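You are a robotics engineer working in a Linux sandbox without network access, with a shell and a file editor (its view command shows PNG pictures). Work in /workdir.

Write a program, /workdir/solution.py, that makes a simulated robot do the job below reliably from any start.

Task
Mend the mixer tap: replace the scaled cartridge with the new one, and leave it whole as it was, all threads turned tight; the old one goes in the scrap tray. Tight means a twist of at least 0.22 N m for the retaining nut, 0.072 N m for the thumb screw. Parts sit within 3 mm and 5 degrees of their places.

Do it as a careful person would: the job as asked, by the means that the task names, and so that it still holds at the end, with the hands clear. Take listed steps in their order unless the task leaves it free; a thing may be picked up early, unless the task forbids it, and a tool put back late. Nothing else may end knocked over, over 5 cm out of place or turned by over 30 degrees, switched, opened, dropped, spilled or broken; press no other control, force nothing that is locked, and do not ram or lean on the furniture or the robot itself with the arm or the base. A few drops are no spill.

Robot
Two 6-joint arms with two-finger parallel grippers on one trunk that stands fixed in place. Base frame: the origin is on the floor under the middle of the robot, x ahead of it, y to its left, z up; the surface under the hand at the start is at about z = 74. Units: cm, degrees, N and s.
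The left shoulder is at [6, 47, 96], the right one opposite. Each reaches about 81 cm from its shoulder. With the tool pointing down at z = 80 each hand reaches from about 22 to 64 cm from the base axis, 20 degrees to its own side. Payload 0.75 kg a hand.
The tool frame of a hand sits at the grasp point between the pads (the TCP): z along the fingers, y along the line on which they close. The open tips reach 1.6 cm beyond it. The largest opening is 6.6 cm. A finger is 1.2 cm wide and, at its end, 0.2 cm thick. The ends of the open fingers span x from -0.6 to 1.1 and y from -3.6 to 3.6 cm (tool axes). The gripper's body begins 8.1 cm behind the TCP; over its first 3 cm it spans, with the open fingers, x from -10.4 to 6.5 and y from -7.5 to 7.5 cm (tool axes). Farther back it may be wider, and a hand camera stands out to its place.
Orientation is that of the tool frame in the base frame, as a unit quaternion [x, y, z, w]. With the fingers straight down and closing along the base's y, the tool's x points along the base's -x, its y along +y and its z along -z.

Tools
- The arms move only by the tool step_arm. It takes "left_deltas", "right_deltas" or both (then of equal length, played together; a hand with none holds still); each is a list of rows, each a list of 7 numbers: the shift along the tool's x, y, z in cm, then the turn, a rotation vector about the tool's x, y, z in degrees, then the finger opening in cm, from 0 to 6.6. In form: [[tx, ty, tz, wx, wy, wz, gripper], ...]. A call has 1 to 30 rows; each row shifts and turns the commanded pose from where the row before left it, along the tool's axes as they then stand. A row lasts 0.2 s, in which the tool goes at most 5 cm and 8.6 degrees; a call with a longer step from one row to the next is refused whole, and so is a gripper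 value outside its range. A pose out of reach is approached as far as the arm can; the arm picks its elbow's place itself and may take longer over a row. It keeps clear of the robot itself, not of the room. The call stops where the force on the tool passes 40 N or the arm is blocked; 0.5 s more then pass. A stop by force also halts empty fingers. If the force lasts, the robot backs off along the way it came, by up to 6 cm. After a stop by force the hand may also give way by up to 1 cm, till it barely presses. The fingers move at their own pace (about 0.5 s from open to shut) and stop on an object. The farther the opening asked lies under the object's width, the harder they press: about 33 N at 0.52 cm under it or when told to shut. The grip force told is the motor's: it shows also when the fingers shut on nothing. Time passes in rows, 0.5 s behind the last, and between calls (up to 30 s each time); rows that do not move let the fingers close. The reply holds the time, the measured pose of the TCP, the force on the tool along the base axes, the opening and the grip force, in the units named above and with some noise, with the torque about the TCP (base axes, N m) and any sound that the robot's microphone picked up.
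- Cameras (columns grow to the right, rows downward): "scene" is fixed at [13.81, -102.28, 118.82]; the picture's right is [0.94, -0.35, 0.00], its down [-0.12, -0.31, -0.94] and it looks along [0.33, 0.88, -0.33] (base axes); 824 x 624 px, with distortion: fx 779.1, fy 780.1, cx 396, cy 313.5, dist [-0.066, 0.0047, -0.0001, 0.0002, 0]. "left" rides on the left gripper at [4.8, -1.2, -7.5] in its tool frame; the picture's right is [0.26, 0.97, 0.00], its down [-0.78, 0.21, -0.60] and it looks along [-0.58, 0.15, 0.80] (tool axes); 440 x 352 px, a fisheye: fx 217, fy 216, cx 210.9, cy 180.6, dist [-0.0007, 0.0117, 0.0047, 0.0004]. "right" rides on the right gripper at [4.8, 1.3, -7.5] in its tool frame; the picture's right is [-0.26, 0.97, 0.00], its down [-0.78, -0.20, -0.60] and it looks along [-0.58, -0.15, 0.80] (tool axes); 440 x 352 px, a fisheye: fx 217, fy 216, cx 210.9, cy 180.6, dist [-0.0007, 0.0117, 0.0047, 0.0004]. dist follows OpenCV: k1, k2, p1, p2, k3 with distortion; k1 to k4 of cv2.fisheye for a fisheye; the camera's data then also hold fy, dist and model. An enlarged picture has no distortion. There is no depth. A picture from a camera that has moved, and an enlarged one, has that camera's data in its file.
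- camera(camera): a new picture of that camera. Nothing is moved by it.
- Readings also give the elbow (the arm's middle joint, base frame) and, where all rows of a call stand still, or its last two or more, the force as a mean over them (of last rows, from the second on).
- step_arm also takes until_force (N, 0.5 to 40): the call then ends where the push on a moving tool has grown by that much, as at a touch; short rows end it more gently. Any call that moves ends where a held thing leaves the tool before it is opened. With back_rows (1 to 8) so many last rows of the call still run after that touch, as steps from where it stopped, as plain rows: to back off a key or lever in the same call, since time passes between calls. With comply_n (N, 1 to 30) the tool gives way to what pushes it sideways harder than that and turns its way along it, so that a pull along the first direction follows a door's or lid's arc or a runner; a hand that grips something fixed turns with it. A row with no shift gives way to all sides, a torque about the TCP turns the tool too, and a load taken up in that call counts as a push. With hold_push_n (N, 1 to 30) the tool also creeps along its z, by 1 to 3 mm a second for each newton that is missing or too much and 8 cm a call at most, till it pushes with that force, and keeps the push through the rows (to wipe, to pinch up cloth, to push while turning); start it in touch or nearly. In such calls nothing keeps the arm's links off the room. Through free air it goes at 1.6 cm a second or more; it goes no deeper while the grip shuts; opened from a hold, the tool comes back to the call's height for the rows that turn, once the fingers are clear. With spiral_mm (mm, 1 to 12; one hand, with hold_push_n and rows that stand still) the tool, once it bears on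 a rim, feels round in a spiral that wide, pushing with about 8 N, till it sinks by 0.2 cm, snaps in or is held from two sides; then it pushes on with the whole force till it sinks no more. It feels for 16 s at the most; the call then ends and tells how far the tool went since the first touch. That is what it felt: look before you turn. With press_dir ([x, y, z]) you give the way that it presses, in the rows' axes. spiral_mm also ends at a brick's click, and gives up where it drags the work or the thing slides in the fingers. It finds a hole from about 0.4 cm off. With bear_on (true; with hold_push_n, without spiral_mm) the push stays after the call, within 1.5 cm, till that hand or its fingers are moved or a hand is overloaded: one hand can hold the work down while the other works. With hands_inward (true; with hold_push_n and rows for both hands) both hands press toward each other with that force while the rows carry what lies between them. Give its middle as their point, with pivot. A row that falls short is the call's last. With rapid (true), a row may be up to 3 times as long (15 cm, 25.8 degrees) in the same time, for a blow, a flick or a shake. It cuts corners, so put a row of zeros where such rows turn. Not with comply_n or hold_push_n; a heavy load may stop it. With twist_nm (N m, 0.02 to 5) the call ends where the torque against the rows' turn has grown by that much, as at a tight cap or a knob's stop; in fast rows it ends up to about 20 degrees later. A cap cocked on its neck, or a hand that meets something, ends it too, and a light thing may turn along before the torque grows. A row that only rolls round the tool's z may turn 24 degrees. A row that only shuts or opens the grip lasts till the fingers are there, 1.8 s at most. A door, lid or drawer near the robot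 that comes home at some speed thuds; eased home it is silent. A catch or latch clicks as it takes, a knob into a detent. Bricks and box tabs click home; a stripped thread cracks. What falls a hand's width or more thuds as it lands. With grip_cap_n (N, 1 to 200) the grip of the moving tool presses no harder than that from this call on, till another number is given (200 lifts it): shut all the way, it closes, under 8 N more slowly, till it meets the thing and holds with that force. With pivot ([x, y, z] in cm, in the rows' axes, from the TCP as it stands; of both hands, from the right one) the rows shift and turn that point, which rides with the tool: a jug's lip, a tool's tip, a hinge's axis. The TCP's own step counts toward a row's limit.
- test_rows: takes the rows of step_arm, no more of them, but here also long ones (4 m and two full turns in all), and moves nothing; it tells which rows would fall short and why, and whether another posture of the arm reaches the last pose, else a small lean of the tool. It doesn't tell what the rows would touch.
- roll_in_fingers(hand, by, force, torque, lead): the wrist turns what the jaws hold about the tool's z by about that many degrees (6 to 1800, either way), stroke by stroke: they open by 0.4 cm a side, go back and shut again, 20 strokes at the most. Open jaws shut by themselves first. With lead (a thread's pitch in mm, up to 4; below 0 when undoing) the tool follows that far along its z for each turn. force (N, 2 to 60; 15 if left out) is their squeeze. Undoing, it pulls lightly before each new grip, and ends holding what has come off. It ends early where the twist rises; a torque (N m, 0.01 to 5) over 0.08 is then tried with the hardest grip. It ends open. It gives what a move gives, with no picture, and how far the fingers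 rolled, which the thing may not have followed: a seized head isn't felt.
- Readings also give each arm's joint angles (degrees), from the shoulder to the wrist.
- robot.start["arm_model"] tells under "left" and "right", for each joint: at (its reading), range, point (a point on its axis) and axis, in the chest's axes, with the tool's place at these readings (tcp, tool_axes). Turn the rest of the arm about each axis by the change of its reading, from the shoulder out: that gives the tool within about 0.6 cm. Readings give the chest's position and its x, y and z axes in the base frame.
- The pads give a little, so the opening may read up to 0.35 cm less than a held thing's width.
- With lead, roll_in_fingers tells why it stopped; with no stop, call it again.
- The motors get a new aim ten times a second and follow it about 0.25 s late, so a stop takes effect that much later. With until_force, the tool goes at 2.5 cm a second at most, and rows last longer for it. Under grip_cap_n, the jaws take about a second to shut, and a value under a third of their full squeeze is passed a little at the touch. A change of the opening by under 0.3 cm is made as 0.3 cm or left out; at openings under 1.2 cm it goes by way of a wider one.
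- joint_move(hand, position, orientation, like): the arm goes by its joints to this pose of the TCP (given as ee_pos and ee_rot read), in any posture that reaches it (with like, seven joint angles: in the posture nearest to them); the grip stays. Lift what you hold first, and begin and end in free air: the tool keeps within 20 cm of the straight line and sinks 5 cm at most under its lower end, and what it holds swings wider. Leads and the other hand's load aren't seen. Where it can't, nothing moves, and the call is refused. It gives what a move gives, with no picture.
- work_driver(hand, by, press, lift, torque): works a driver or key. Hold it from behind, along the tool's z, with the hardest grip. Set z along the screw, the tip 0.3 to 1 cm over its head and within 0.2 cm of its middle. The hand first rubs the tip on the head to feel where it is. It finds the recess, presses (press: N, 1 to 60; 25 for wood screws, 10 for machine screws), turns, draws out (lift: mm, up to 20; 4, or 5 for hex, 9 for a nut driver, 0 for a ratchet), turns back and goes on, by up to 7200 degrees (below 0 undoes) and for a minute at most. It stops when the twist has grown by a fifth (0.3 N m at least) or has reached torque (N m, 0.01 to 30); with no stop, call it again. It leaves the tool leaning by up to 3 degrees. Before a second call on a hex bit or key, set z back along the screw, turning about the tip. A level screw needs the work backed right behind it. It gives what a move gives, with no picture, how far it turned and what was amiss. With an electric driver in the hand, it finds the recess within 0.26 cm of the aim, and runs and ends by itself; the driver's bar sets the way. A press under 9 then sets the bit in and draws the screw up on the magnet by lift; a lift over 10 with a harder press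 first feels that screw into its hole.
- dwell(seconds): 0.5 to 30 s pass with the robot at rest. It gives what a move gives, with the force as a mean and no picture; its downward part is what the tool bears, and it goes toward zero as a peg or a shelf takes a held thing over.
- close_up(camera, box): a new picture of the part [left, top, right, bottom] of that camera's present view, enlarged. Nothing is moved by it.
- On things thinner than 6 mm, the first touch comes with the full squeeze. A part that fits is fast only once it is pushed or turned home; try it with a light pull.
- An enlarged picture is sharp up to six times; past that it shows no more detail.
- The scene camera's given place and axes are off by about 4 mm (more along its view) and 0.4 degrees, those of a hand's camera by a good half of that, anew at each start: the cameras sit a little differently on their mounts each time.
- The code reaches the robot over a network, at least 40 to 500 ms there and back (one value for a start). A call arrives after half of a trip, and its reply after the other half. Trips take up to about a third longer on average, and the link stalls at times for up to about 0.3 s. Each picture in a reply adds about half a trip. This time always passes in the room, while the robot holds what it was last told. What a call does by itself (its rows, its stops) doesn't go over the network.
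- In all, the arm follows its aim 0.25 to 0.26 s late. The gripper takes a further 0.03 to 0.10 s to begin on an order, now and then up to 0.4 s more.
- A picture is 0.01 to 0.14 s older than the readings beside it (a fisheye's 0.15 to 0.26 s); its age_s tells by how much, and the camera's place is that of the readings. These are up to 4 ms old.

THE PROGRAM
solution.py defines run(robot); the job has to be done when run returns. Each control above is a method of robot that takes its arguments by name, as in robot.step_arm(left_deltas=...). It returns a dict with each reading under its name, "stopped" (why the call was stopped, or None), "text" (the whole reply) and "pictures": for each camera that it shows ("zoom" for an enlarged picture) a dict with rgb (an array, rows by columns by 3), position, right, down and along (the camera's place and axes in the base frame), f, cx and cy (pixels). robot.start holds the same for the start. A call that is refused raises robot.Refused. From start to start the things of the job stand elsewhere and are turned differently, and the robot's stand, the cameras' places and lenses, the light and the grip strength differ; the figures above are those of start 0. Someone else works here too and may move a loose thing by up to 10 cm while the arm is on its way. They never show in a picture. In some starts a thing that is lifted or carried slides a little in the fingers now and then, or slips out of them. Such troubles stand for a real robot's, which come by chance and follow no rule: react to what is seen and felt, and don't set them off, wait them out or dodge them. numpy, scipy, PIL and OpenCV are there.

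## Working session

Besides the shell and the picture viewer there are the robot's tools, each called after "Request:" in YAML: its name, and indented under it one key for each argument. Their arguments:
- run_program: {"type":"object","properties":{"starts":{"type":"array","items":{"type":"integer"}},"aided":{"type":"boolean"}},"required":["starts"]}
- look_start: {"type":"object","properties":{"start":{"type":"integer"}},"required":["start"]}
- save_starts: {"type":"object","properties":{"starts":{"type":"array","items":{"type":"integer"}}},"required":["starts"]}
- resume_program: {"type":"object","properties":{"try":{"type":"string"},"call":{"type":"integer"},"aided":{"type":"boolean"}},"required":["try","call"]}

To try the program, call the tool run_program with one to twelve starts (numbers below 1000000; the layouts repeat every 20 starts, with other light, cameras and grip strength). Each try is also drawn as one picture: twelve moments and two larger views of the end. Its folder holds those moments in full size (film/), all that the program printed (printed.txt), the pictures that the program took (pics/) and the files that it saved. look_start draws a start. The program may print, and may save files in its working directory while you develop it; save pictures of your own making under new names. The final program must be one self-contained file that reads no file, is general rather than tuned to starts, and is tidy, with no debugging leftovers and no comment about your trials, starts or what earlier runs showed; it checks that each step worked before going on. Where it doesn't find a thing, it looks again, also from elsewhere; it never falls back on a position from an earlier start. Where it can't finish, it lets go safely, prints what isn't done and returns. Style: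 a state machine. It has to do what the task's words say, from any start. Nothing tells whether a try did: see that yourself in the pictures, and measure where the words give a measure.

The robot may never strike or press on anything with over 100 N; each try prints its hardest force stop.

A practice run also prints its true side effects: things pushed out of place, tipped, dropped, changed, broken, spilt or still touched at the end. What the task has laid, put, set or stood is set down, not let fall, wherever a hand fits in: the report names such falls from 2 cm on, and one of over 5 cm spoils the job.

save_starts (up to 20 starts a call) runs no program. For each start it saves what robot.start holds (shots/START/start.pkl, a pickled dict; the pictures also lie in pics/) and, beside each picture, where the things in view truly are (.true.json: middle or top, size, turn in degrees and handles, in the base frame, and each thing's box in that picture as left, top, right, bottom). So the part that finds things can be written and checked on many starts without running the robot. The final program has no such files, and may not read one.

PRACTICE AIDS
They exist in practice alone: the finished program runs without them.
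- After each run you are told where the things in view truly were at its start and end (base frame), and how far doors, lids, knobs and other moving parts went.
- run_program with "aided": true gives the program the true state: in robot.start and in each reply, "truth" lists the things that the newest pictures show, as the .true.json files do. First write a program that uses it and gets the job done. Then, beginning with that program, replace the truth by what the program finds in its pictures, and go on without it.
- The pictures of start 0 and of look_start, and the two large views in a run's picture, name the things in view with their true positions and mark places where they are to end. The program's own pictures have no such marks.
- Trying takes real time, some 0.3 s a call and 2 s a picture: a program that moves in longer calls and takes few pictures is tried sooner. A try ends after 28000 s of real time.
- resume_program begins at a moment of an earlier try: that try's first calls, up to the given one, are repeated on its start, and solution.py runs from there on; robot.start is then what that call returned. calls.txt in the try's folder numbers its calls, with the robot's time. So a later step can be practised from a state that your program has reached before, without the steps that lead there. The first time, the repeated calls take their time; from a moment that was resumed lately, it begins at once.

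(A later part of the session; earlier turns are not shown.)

View /tmp/m.jpg

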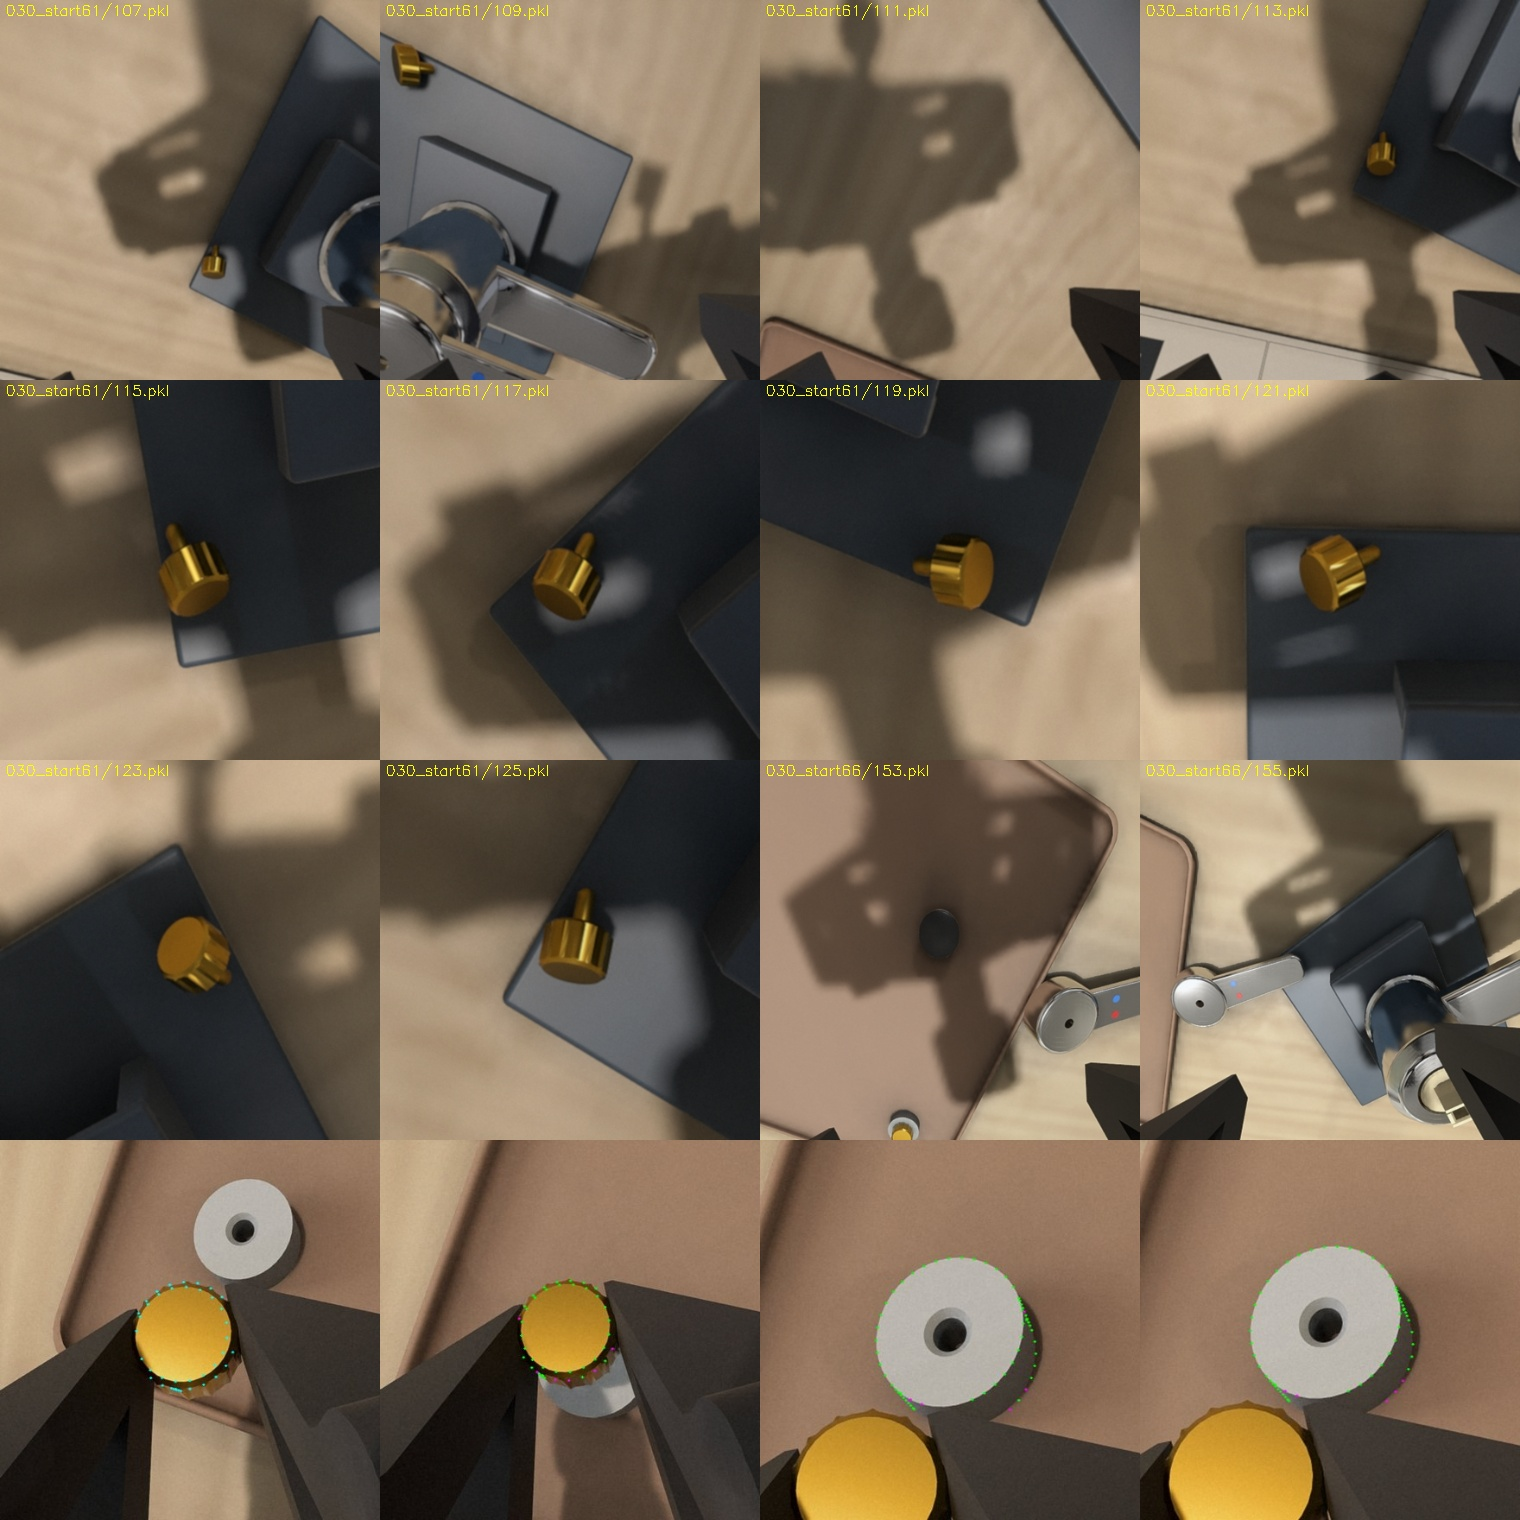

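```bash
cd /workdir/dev; wc -l src/*; cat src/00_head.py src/10_geometry.py src/20_belief.py src/30_shapes.py
```

```text
   14 src/00_head.py
  105 src/10_geometry.py
  110 src/20_belief.py
  233 src/30_shapes.py
  194 src/40_vision.py
  192 src/50_arm.py
  117 src/60_sight.py
  865 src/70_job.py
 1830 total
"""Mends the mixer tap: strips it, swaps the cartridge, and builds it up again.

Units are cm, degrees, N and s. A frame is a 4 x 4 matrix; a twist is a small shift and a small turn, six numbers.
"""
import contextlib
import copy
from functools import partial
from typing import NamedTuple

import cv2
import numpy as np
from scipy.spatial import ConvexHull
from scipy.spatial.transform import Rotation


# ---------------------------------------------------------------- frames

def frame(rotation=np.eye(3), origin=(0, 0, 0)):
    result = np.eye(4)
    result[:3, :3] = rotation
    result[:3, 3] = origin
    return result


def shift(x=0.0, y=0.0, z=0.0):
    return frame(origin=(x, y, z))


def turn(x=0.0, y=0.0, z=0.0):
    return frame(cv2.Rodrigues(np.radians(np.array([x, y, z], float)))[0])


def invert(pose):
    return frame(pose[:3, :3].T, -pose[:3, :3].T @ pose[:3, 3])


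def apply(pose, points):
    return np.asarray(points) @ pose[:3, :3].T + pose[:3, 3]


def from_twist(twist):
    return shift(*twist[:3]) @ turn(*twist[3:])


def to_twist(pose):
    return np.r_[pose[:3, 3], Rotation.from_matrix(pose[:3, :3]).as_rotvec(degrees=True)]


def carry(pose):
    """The matrix that restates a twist of a frame as the twist of another frame fixed in it at `pose`."""
    x, y, z = np.radians(pose[:3, 3])
    back = pose[:3, :3].T
    return np.block([[back, back @ np.array([[0, z, -y], [-z, 0, x], [y, -x, 0]])], [np.zeros((3, 3)), back]])


def heading(pose):
    return np.degrees(np.arctan2(pose[1, 0], pose[0, 0]))


def wrap(angle, period=360.0):
    return (angle + period / 2) % period - period / 2


def norm(vector):
    return float(np.linalg.norm(vector))


DOWN = turn(y=180)


def hand_at(point, roll):
    return shift(*point) @ turn(z=roll) @ DOWN


def leans(hand):
    return hand[2, 2] > -0.93


class Chain:
    """Kinematics of one arm, from the model that the robot gives of itself."""
    JOINTS = [0, 1, 3, 4, 5, 6]
    SPARE = 1.4    # reach that is left unused: a stretched arm is hard to steer

    def __init__(self, start, side):
        model = start["arm_model"][side]
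        chest = np.array(start["chest position"])
        self.home = np.array(model["at"])[self.JOINTS]
        self.limits = np.array(model["range"])[self.JOINTS]
        self.points = np.array(model["point"])[self.JOINTS] + chest
        axes = np.array(model["axis"])[self.JOINTS]
        self.axes = axes / np.linalg.norm(axes, axis=1, keepdims=True)
        self.tool = frame(Rotation.from_matrix(np.array(model["tool_axes"]).T).as_matrix(), model["tcp"] + chest)
        self.shoulder = self.points[1]
        self.wrist = apply(invert(self.tool), self.points[4])
        self.reach = norm(self.points[2] - self.points[1]) + norm(self.points[4] - self.points[2]) - self.SPARE

    def forward(self, joints):
        """The tool's pose, and its twist per degree of each joint."""
        pose, axes, points = np.eye(4), [], []
        for axis, point, angle in zip(self.axes, self.points, joints - self.home):
            axes.append(pose[:3, :3] @ axis)
            points.append(apply(pose, point))
            step = turn(*(axis * angle))
            step[:3, 3] = point - step[:3, :3] @ point
            pose = pose @ step
        pose = pose @ self.tool
        sweep = np.radians(np.cross(axes, pose[:3, 3] - np.array(points)))
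        return pose, np.vstack([(sweep @ pose[:3, :3]).T, (np.array(axes) @ pose[:3, :3]).T])

    def inverse(self, pose, joints):
        joints = np.array(joints, float)
        for _ in range(40):
            at, jacobian = self.forward(joints)
            step = np.linalg.solve(jacobian.T @ jacobian + 1e-6 * np.eye(6), jacobian.T @ to_twist(invert(at) @ pose))
            joints += step / max(1.0, np.abs(step).max() / 15)
            if np.abs(step).max() < 1e-3:
                break
        return joints


# ---------------------------------------------------------------- what is known of every pose

class Belief:
    """A Kalman filter over a tree of frames: the arms with their errors, the cameras and the things of the job.

    An arm is the branch "base" (its stand), "joints" (the reading, bent by unknown joint offsets), the tool
    itself (a little slack that changes with posture) and "eye" (the camera on its mount).
    """
    SLACK = np.array([0.03, 0.03, 0.03, 0.08, 0.08, 0.08])

    def __init__(self):
        self.covariance = np.zeros((0, 0))
        self.block, self.parent, self.local = {}, {}, {}
        self.chains, self.offsets, self.readings = {}, {}, {}

    def put(self, name, parent, pose, sigma):
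        """Enters a frame, forgetting what was known of it."""
        if name not in self.block:
            size = len(self.covariance)
            self.block[name] = slice(size, size + 6)
            self.covariance = np.pad(self.covariance, (0, 6))
        self.covariance[self.block[name]] = 0
        self.covariance[:, self.block[name]] = 0
        self.parent[name], self.local[name] = parent, pose
        self.loosen(name, sigma)

    def loosen(self, name, doubt):
        """Adds to a frame's uncertainty: six sigmas, or a covariance."""
        self.covariance[self.block[name], self.block[name]] += np.diag(np.square(doubt)) if np.ndim(doubt) == 1 else doubt

    def add_arm(self, side, chain, mount):
        self.chains[side], self.offsets[side + " joints"] = chain, np.zeros(6)
        self.put(side + " base", None, shift(*chain.shoulder), [0.6, 0.6, 0.3, 0.25, 0.25, 0.1])
        self.put(side + " joints", side + " base", None, [0.8, 1.0, 1.2, 2.0, 3.0, 3.0])
        self.put(side, side + " joints", np.eye(4), self.SLACK)
        self.put(side + " eye", side, mount, [0.15, 0.15, 0.2, 0.25, 0.25, 0.25])

    def read(self, side, pose, joints):
        """Takes a new reading of an arm; what was known of its slack fades as the posture changes."""
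        if side in self.readings:
            travel = norm((joints - self.readings[side][1]) * [1, 1, 1, 0.5, 0.5, 0.2])
            keep = np.exp(-travel / 25)
            self.local[side] = from_twist(keep * to_twist(self.local[side]))
            self.covariance[self.block[side]] *= keep
            self.covariance[:, self.block[side]] *= keep
            self.loosen(side, self.SLACK * np.sqrt(1 - keep ** 2))
        self.readings[side] = pose, joints

    def world(self, name):
        """A frame's pose in the base frame, and how its twist depends on the filter's errors."""
        if name is None:
            return np.eye(4), np.zeros((6, len(self.covariance)))
        local, own = self.local[name], np.eye(6)
        if name in self.offsets:
            side = name.split()[0]
            chain, (reading, joints) = self.chains[side], self.readings[side]
            bent, own = chain.forward(joints + self.offsets[name])
            local = shift(*-chain.shoulder) @ bent @ invert(chain.forward(joints)[0]) @ reading
        pose, jacobian = self.world(self.parent[name])
        jacobian = carry(local) @ jacobian
        jacobian[:, self.block[name]] += own
        return pose @ local, jacobian

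    def relative(self, name, seen_from):
        (pose, jacobian), (origin, origin_jacobian) = self.world(name), self.world(seen_from)
        pose = invert(origin) @ pose
        return pose, jacobian - carry(pose) @ origin_jacobian

    def pose(self, name, seen_from=None):
        return self.relative(name, seen_from)[0]

    def spread(self, name, seen_from=None):
        jacobian = self.relative(name, seen_from)[1]
        return jacobian @ self.covariance @ jacobian.T

    def attach(self, name, parent, sigma):
        """Makes a thing ride with another frame from now on, where it is now."""
        pose, jacobian = self.relative(name, parent)
        change = np.eye(len(self.covariance))
        change[self.block[name]] = jacobian
        self.covariance = change @ self.covariance @ change.T
        self.parent[name], self.local[name] = parent, pose
        self.loosen(name, sigma)

    def update(self, name, seen_from, information, pull):
        """Takes in a measurement of a relative pose, given as the cost e'He/2 - g'e of its twist e."""
        jacobian = self.relative(name, seen_from)[1]
        cross = self.covariance @ jacobian.T
        gain = cross @ np.linalg.inv(np.eye(6) + information @ jacobian @ cross)
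        self.covariance -= gain @ information @ cross.T
        self.covariance = (self.covariance + self.covariance.T) / 2
        correction = gain @ pull
        for other, block in self.block.items():
            if other in self.offsets:
                self.offsets[other] += correction[block]
            else:
                self.local[other] = self.local[other] @ from_twist(correction[block])

    def snapshot(self):
        return copy.deepcopy(vars(self))

    def restore(self, snapshot):
        vars(self).update(copy.deepcopy(snapshot))

    def know(self, name, seen_from, pose, sigma):
        """Takes in that a frame stands at `pose`; an infinite sigma leaves that part free."""
        information = np.diag(1 / np.square(sigma))
        self.update(name, seen_from, information, information @ to_twist(invert(self.pose(name, seen_from)) @ pose))


# ---------------------------------------------------------------- shapes

ANY = (0.0, 0.0, 0.0)
COOL = (-1.0, 0.0, 1.0)
RED = (1.0, -1.0, 0.0)
BRASS = (0.5, 0.5, -1.0)
BROWN = (1.5, -2.3, 0.5)
DARK = (-0.33, -0.33, -0.33)


def prism(outline, bottom, top):
    return [(x, y, z) for x, y in outline for z in (bottom, top)]


def oblong(half_x, half_y, y=0.0):
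    return [(-half_x, y - half_y), (half_x, y - half_y), (half_x, y + half_y), (-half_x, y + half_y)]


def ring(radius, count=24):
    angles = np.arange(count) * 2 * np.pi / count
    return radius * np.c_[np.cos(angles), np.sin(angles)]


class Shape:
    """The edges that a thing shows and the convex solids that it hides others with, in its own frame.

    An edge point is a row of place, direction, outward side and tint: the mix of log colours in which the
    inside is stronger than the outside, or ANY for an edge of unknown look. The thing looks the same after a
    turn by `period` degrees (0: after any turn), and is told from what it stands on by its marked edges.
    A `rough` shape is so many times less exact than the others.
    """
    rest = np.eye(4)    # where the frame of the upright thing lies in this one

    def __init__(self, period=0, rough=1.0):
        self.period, self.rough = period, rough
        self.rows, self.marks, self.walls, self.solids, self.corners = [], [], [], [], np.zeros((0, 3))

    def solid(self, points):
        self.solids.append(np.unique(ConvexHull(points).equations.round(6), axis=0))
        self.corners = np.vstack([self.corners, points])
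        return self

    def mark(self, tint, last=1):
        """Marks the edges that were added last."""
        self.marks += [np.c_[rows[:, :9], np.tile(tint, (len(rows), 1))] for rows in self.rows[-last:]]
        return self

    def line(self, a, b, outward, tint=ANY, step=0.2):
        self.rows.append(self.segment(a, b, outward, tint, step))
        return self

    @staticmethod
    def segment(a, b, outward, tint, step):
        a, b = np.array(a, float), np.array(b, float)
        count = max(2, int(norm(b - a) / step))
        along = (np.arange(count)[:, None] + 1) / (count + 1)
        return np.c_[a + (b - a) * along, np.tile(np.r_[(b - a) / norm(b - a), outward, tint], (count, 1))]

    def loop(self, outline, z, tint=ANY, step=0.2, corner=0.0):
        for a, b in zip(np.array(outline), np.roll(outline, -1, axis=0)):
            x, y = along = (b - a) / norm(b - a)
            self.line((*(a + corner * along), z), (*(b - corner * along), z), (y, -x, 0), tint, step)
        return self

    def circle(self, radius, z, tint=ANY, centre=(0, 0), face=0):
        unit = ring(1.0, int(np.clip(radius * 30, 16, 60)))
        zero = np.zeros(len(unit))
        self.rows.append(np.c_[centre + radius * unit, zero + z, -unit[:, 1], unit[:, 0], zero, unit, zero + face,
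                               np.tile(tint, (len(unit), 1))])
        return self

    def round(self, bottom, top, radius, top_radius=None, tint=None):
        """A cylinder or cone about the z axis; with a tint, its outline counts as an edge."""
        top_radius = top_radius or radius
        if tint is not None:
            self.walls.append((bottom, top, radius, top_radius, tint))
        return self.solid([(*p, bottom) for p in ring(radius)] + [(*p, top) for p in ring(top_radius)])

    def edges(self, eye):
        rows = list(self.rows)
        for bottom, top, radius, top_radius, tint in self.walls:
            reach = radius + (top_radius - radius) * (eye[2] - bottom) / (top - bottom)
            if abs(reach) < norm(eye[:2]):
                for side in (-1, 1):
                    angle = np.arctan2(eye[1], eye[0]) + side * np.arccos(reach / norm(eye[:2]))
                    out = np.array([np.cos(angle), np.sin(angle)])
                    rows.append(self.segment((*out * radius, bottom), (*out * top_radius, top), (*out, 0), tint, 0.15))
        return np.vstack(rows)

    def distance(self, points):
        return min((points @ planes[:, :3].T + planes[:, 3]).max(axis=1).min() for planes in self.solids)

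    def hides(self, points, eye, margin):
        hidden = np.zeros(len(points), bool)
        for planes in self.solids:
            height = points @ planes[:, :3].T + planes[:, 3] - margin
            rate = (eye - points) @ planes[:, :3].T + 1e-12
            crossing = -height / rate
            enter = np.where(rate < 0, crossing, 0).max(axis=1)
            hidden |= np.maximum(enter, 0) < np.minimum(np.where(rate > 0, crossing, 1).min(axis=1), 1)
        return hidden


class Tipped(Shape):
    """A shape that has fallen over toward +y by `tilt` degrees, with the point `middle` cm up its axis over the origin."""

    def __init__(self, whole, tilt, middle, tint):
        super().__init__(360 if tilt % 180 else whole.period, 2)
        rest = turn(x=-tilt) @ shift(z=-middle)
        self.whole, self.rest = whole, shift(z=-apply(rest, whole.corners)[:, 2].min()) @ rest
        self.corners, self.solids = apply(self.rest, whole.corners), [planes @ invert(self.rest) for planes in whole.solids]
        above = np.array([0, 0, 1e3])
        rows = self.edges(above)
        self.rows = [rows[self.on_outline(rows, above)]]
        self.mark(tint)

    def on_outline(self, rows, eye):
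        return ~self.hides(2 * (rows[:, :3] + 0.05 * rows[:, 6:9]) - eye, eye, 0)

    def edges(self, eye):
        """The edges of the whole shape; tinted ones only where they stand against the ground."""
        rows, axes = self.whole.edges(apply(invert(self.rest), eye)), self.rest[:3, :3].T
        rows = np.c_[apply(self.rest, rows[:, :3]), rows[:, 3:6] @ axes, rows[:, 6:9] @ axes, rows[:, 9:]]
        return rows[self.on_outline(rows, eye) | ~rows[:, 9:].any(axis=1)]


def finger_shape(width):
    shape = Shape()
    for side in (-1, 1):
        def at(x, y, z):
            return x, side * (width / 2 + y), z
        shape.solid([at(x, y, z) for z, xs, ys in ((1.6, (-0.15, 0.87), (0, 0.25)), (-1.5, (-1.25, 1.45), (0.25, 1.55)),
                                                   (-6, (-2.8, 2.3), (0.6, 3.5))) for x in xs for y in ys])
        shape.line(at(0.863, 0.274, 1.4), at(1.447, 1.545, -1.5), (1, side, 0), DARK)
        if width > 3.7:
            shape.line(at(0.05, 0, 1.6), at(0.7, 0, 1.6), (0, -side, 0.3), DARK, 0.1)
            shape.line(at(-0.268, 0.025, 1.3), at(-1.238, 0.293, -1.5), (-0.3, -side, 0), DARK)
    return shape


def hand_points(width):
    """Points on the fingers, the camera, the gripper's body and the wrist."""
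    fingers = finger_shape(width).corners
    between = (fingers.reshape(2, 3, 4, 3)[:, 1:] + fingers.reshape(2, 3, 4, 3)[:, :-1]).reshape(-1, 3) / 2
    body = [(x, y, -8.1 - 1.5 * (x < -6)) for x in np.linspace(-10.4, 6.5, 7) for y in np.linspace(-7.5, 7.5, 6)]
    camera = prism([(x, y) for x in (3.5, 6.5) for y in (-3, 0, 3)], -8, -6.6)
    return np.vstack([fingers, between, body, camera, prism(ring(4.5, 8), -14, -18), prism(ring(4.5, 8), -21, -24)])


def tray_shape(half_x, half_y, height, period, tint, mark):
    shape = Shape(period, 10).loop(oblong(half_x, half_y), height - 0.2, tint, 0.5, 1.8).mark(mark, 4)
    for side in (-1, 1):
        shape.solid(prism([(side * x, y) for x in (half_x - 0.4, half_x - 0.1) for y in (-half_y, half_y)], 0, height - 0.2))
        shape.solid(prism([(x, side * y) for y in (half_y - 0.4, half_y - 0.1) for x in (-half_x, half_x)], 0, height - 0.2))
    return shape


def tap_shape(rough):
    shape = Shape(180, rough).loop(oblong(8.0, 7.5), 0.37, COOL, 0.3).mark(COOL, 4).solid(prism(oblong(7.9, 7.4), 0, 0.3))
    shape.solid(prism(oblong(4.7, 3.7), 0.4, 4.2)).round(4, 12.3, 2.52)
    return shape.solid(prism(oblong(1.7, 5.8, -5.8), 6, 10.5)) if rough == 1 else shape


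def lever_shape():
    shape = Shape(360).round(0, 2.2, 2.05, 1.97).solid([(x, y, z + rise) for x in (-1.1, 1.1) for z in (1.4, 1.95)
                                                        for y, rise in ((-1.5, 0), (-8.7, 0.75))])
    for side in (-1, 1):
        shape.line((side * 1.15, -2.4, 2), (side * 1.04, -6.5, 2.4), (side, 0, 0))
    shape.circle(1.96, 2.2).mark(COOL, 3)
    return shape.circle(0.28, 2.27).circle(0.225, 2.15, COOL, (0.5, -3.07)).circle(0.225, 2.15, RED, (-0.5, -3.07))


def cartridge_shape(tint, mark):
    shape = Shape(180).round(0, 3.35, 1.74, tint=tint).circle(1.74, 3.35).mark(mark).circle(1.74, 0.05, tint)
    shape.round(3.35, 4.72, 1.195, tint=ANY).circle(1.195, 3.5).circle(1.195, 4.72)
    shape.loop(oblong(0.27, 0.27), 6.55, DARK, 0.1).mark(DARK, 4)
    shape.solid(prism(oblong(0.5, 0.5), 4.7, 6.55)).loop(oblong(0.5, 0.5), 6.6, ANY, 0.1).loop(oblong(0.5, 0.5), 4.72, ANY, 0.1)
    for side in (-1, 1):
        shape.solid(prism([(side * x, y) for x in (1.65, 2.0) for y in (-0.38, 0.38)], 2.7, 3.45))
        shape.line((side * 2.0, -0.38, 3.45), (side * 2.0, 0.38, 3.45), (side, 0, 0), ANY, 0.05)
        shape.line((side * 1.65, -0.38, 3.45), (side * 1.65, 0.38, 3.45), (-side, 0, 0), ANY, 0.08)
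        for y in (-0.38, 0.38):
            shape.line((side * 1.7, y, 3.45), (side * 2.0, y, 3.45), (0, np.sign(y), 0), ANY, 0.05)
    return shape


def whole_lever():
    shape = Shape(360).round(0, 2.2, 2.05, tint=ANY).circle(2.08, 0, face=-1).circle(2.0, 2.15, face=1).circle(0.74, 0, face=-1)
    shape.solid([(x, y, z + rise) for z in (1.5, 1.95) for y, rise, half in ((-1.5, 0, 1.05), (-8.7, 0.85, 0.9))
                 for x in (-half, half)])
    for side in (-1, 1):
        shape.line((side * 1.12, -2.4, 1.66), (side * 0.95, -8.2, 2.48), (side, 0, 0))
    return shape.line((-0.5, -8.74, 2.5), (0.5, -8.74, 2.5), (0, -1, 0), step=0.1)


def whole_cartridge(tint):
    shape = Shape().round(0, 3.35, 1.74, tint=tint).round(3.35, 4.72, 1.195, tint=ANY).round(4.72, 6.6, 0.6)
    return shape.circle(1.74, 0, tint, face=-1).circle(1.74, 3.35, face=1).circle(1.195, 4.72, face=1)


def whole_screw():
    shape = Shape().round(0, 0.82, 0.79, tint=BRASS).round(-0.98, 0, 0.2, tint=BRASS)
    return shape.circle(0.79, 0, BRASS, face=-1).circle(0.79, 0.82, BRASS, face=1).circle(0.2, -0.98, face=-1)


TABLE_Z = 74.0
FLOOR = 0.4

SHAPES = {
    "plate": tap_shape(10),
    "tap": tap_shape(1),
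    "neck": Shape().round(0, 0.9, 2.0).circle(2.63, 0).circle(2.025, 0.9, BRASS),
    "tray": tray_shape(12.6, 12.6, 1.6, 90, ANY, BROWN),
    "holder": Shape().round(0, 1.3, 1.2, tint=COOL).circle(1.2, 1.3, COOL).circle(1.2, 0, COOL).circle(0.24, 1.2, DARK),
    "scrap": tray_shape(7.5, 6, 3, 180, RED, RED),
    "cover": Shape().round(0, 1.28, 1.195, 1.165, ANY).circle(1.165, 1.28).mark(COOL).circle(1.195, 0),
    "screw": Shape().round(0, 0.77, 0.79, tint=BRASS).circle(0.79, 0.77).mark(BRASS).circle(0.69, 0.9),
    "lever": lever_shape(),
    "dome": (Shape().round(0, 1.65, 2.64).round(1.65, 2.52, 2.64, 2.13)
             .circle(2.64, 1.65).circle(2.13, 2.52).mark(COOL).circle(1.32, 2.7)),
    "nut": Shape().round(0, 1.6, 2.33).circle(2.33, 1.6).mark(BRASS).circle(1.27, 1.6).mark(DARK),
    "old": cartridge_shape(ANY, DARK),
    "new": cartridge_shape(COOL, COOL),
    "old on its side": Tipped(whole_cartridge(ANY), 90, 4.5, DARK),
    "new on its side": Tipped(whole_cartridge(COOL), 90, 4.5, COOL),
    "lever on end": Tipped(whole_lever(), 90, 1.1, COOL),
    "lever on its back": Tipped(whole_lever(), 177, 1.1, COOL),
    "screw on its tip": Tipped(whole_screw(), 0, 0.5, BRASS),
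    "screw aslant": Tipped(whole_screw(), 58, 0.5, BRASS),
    "screw on its side": Tipped(whole_screw(), 90, 0.5, BRASS),
    "screw on its head": Tipped(whole_screw(), 180, 0.5, BRASS),
}
```

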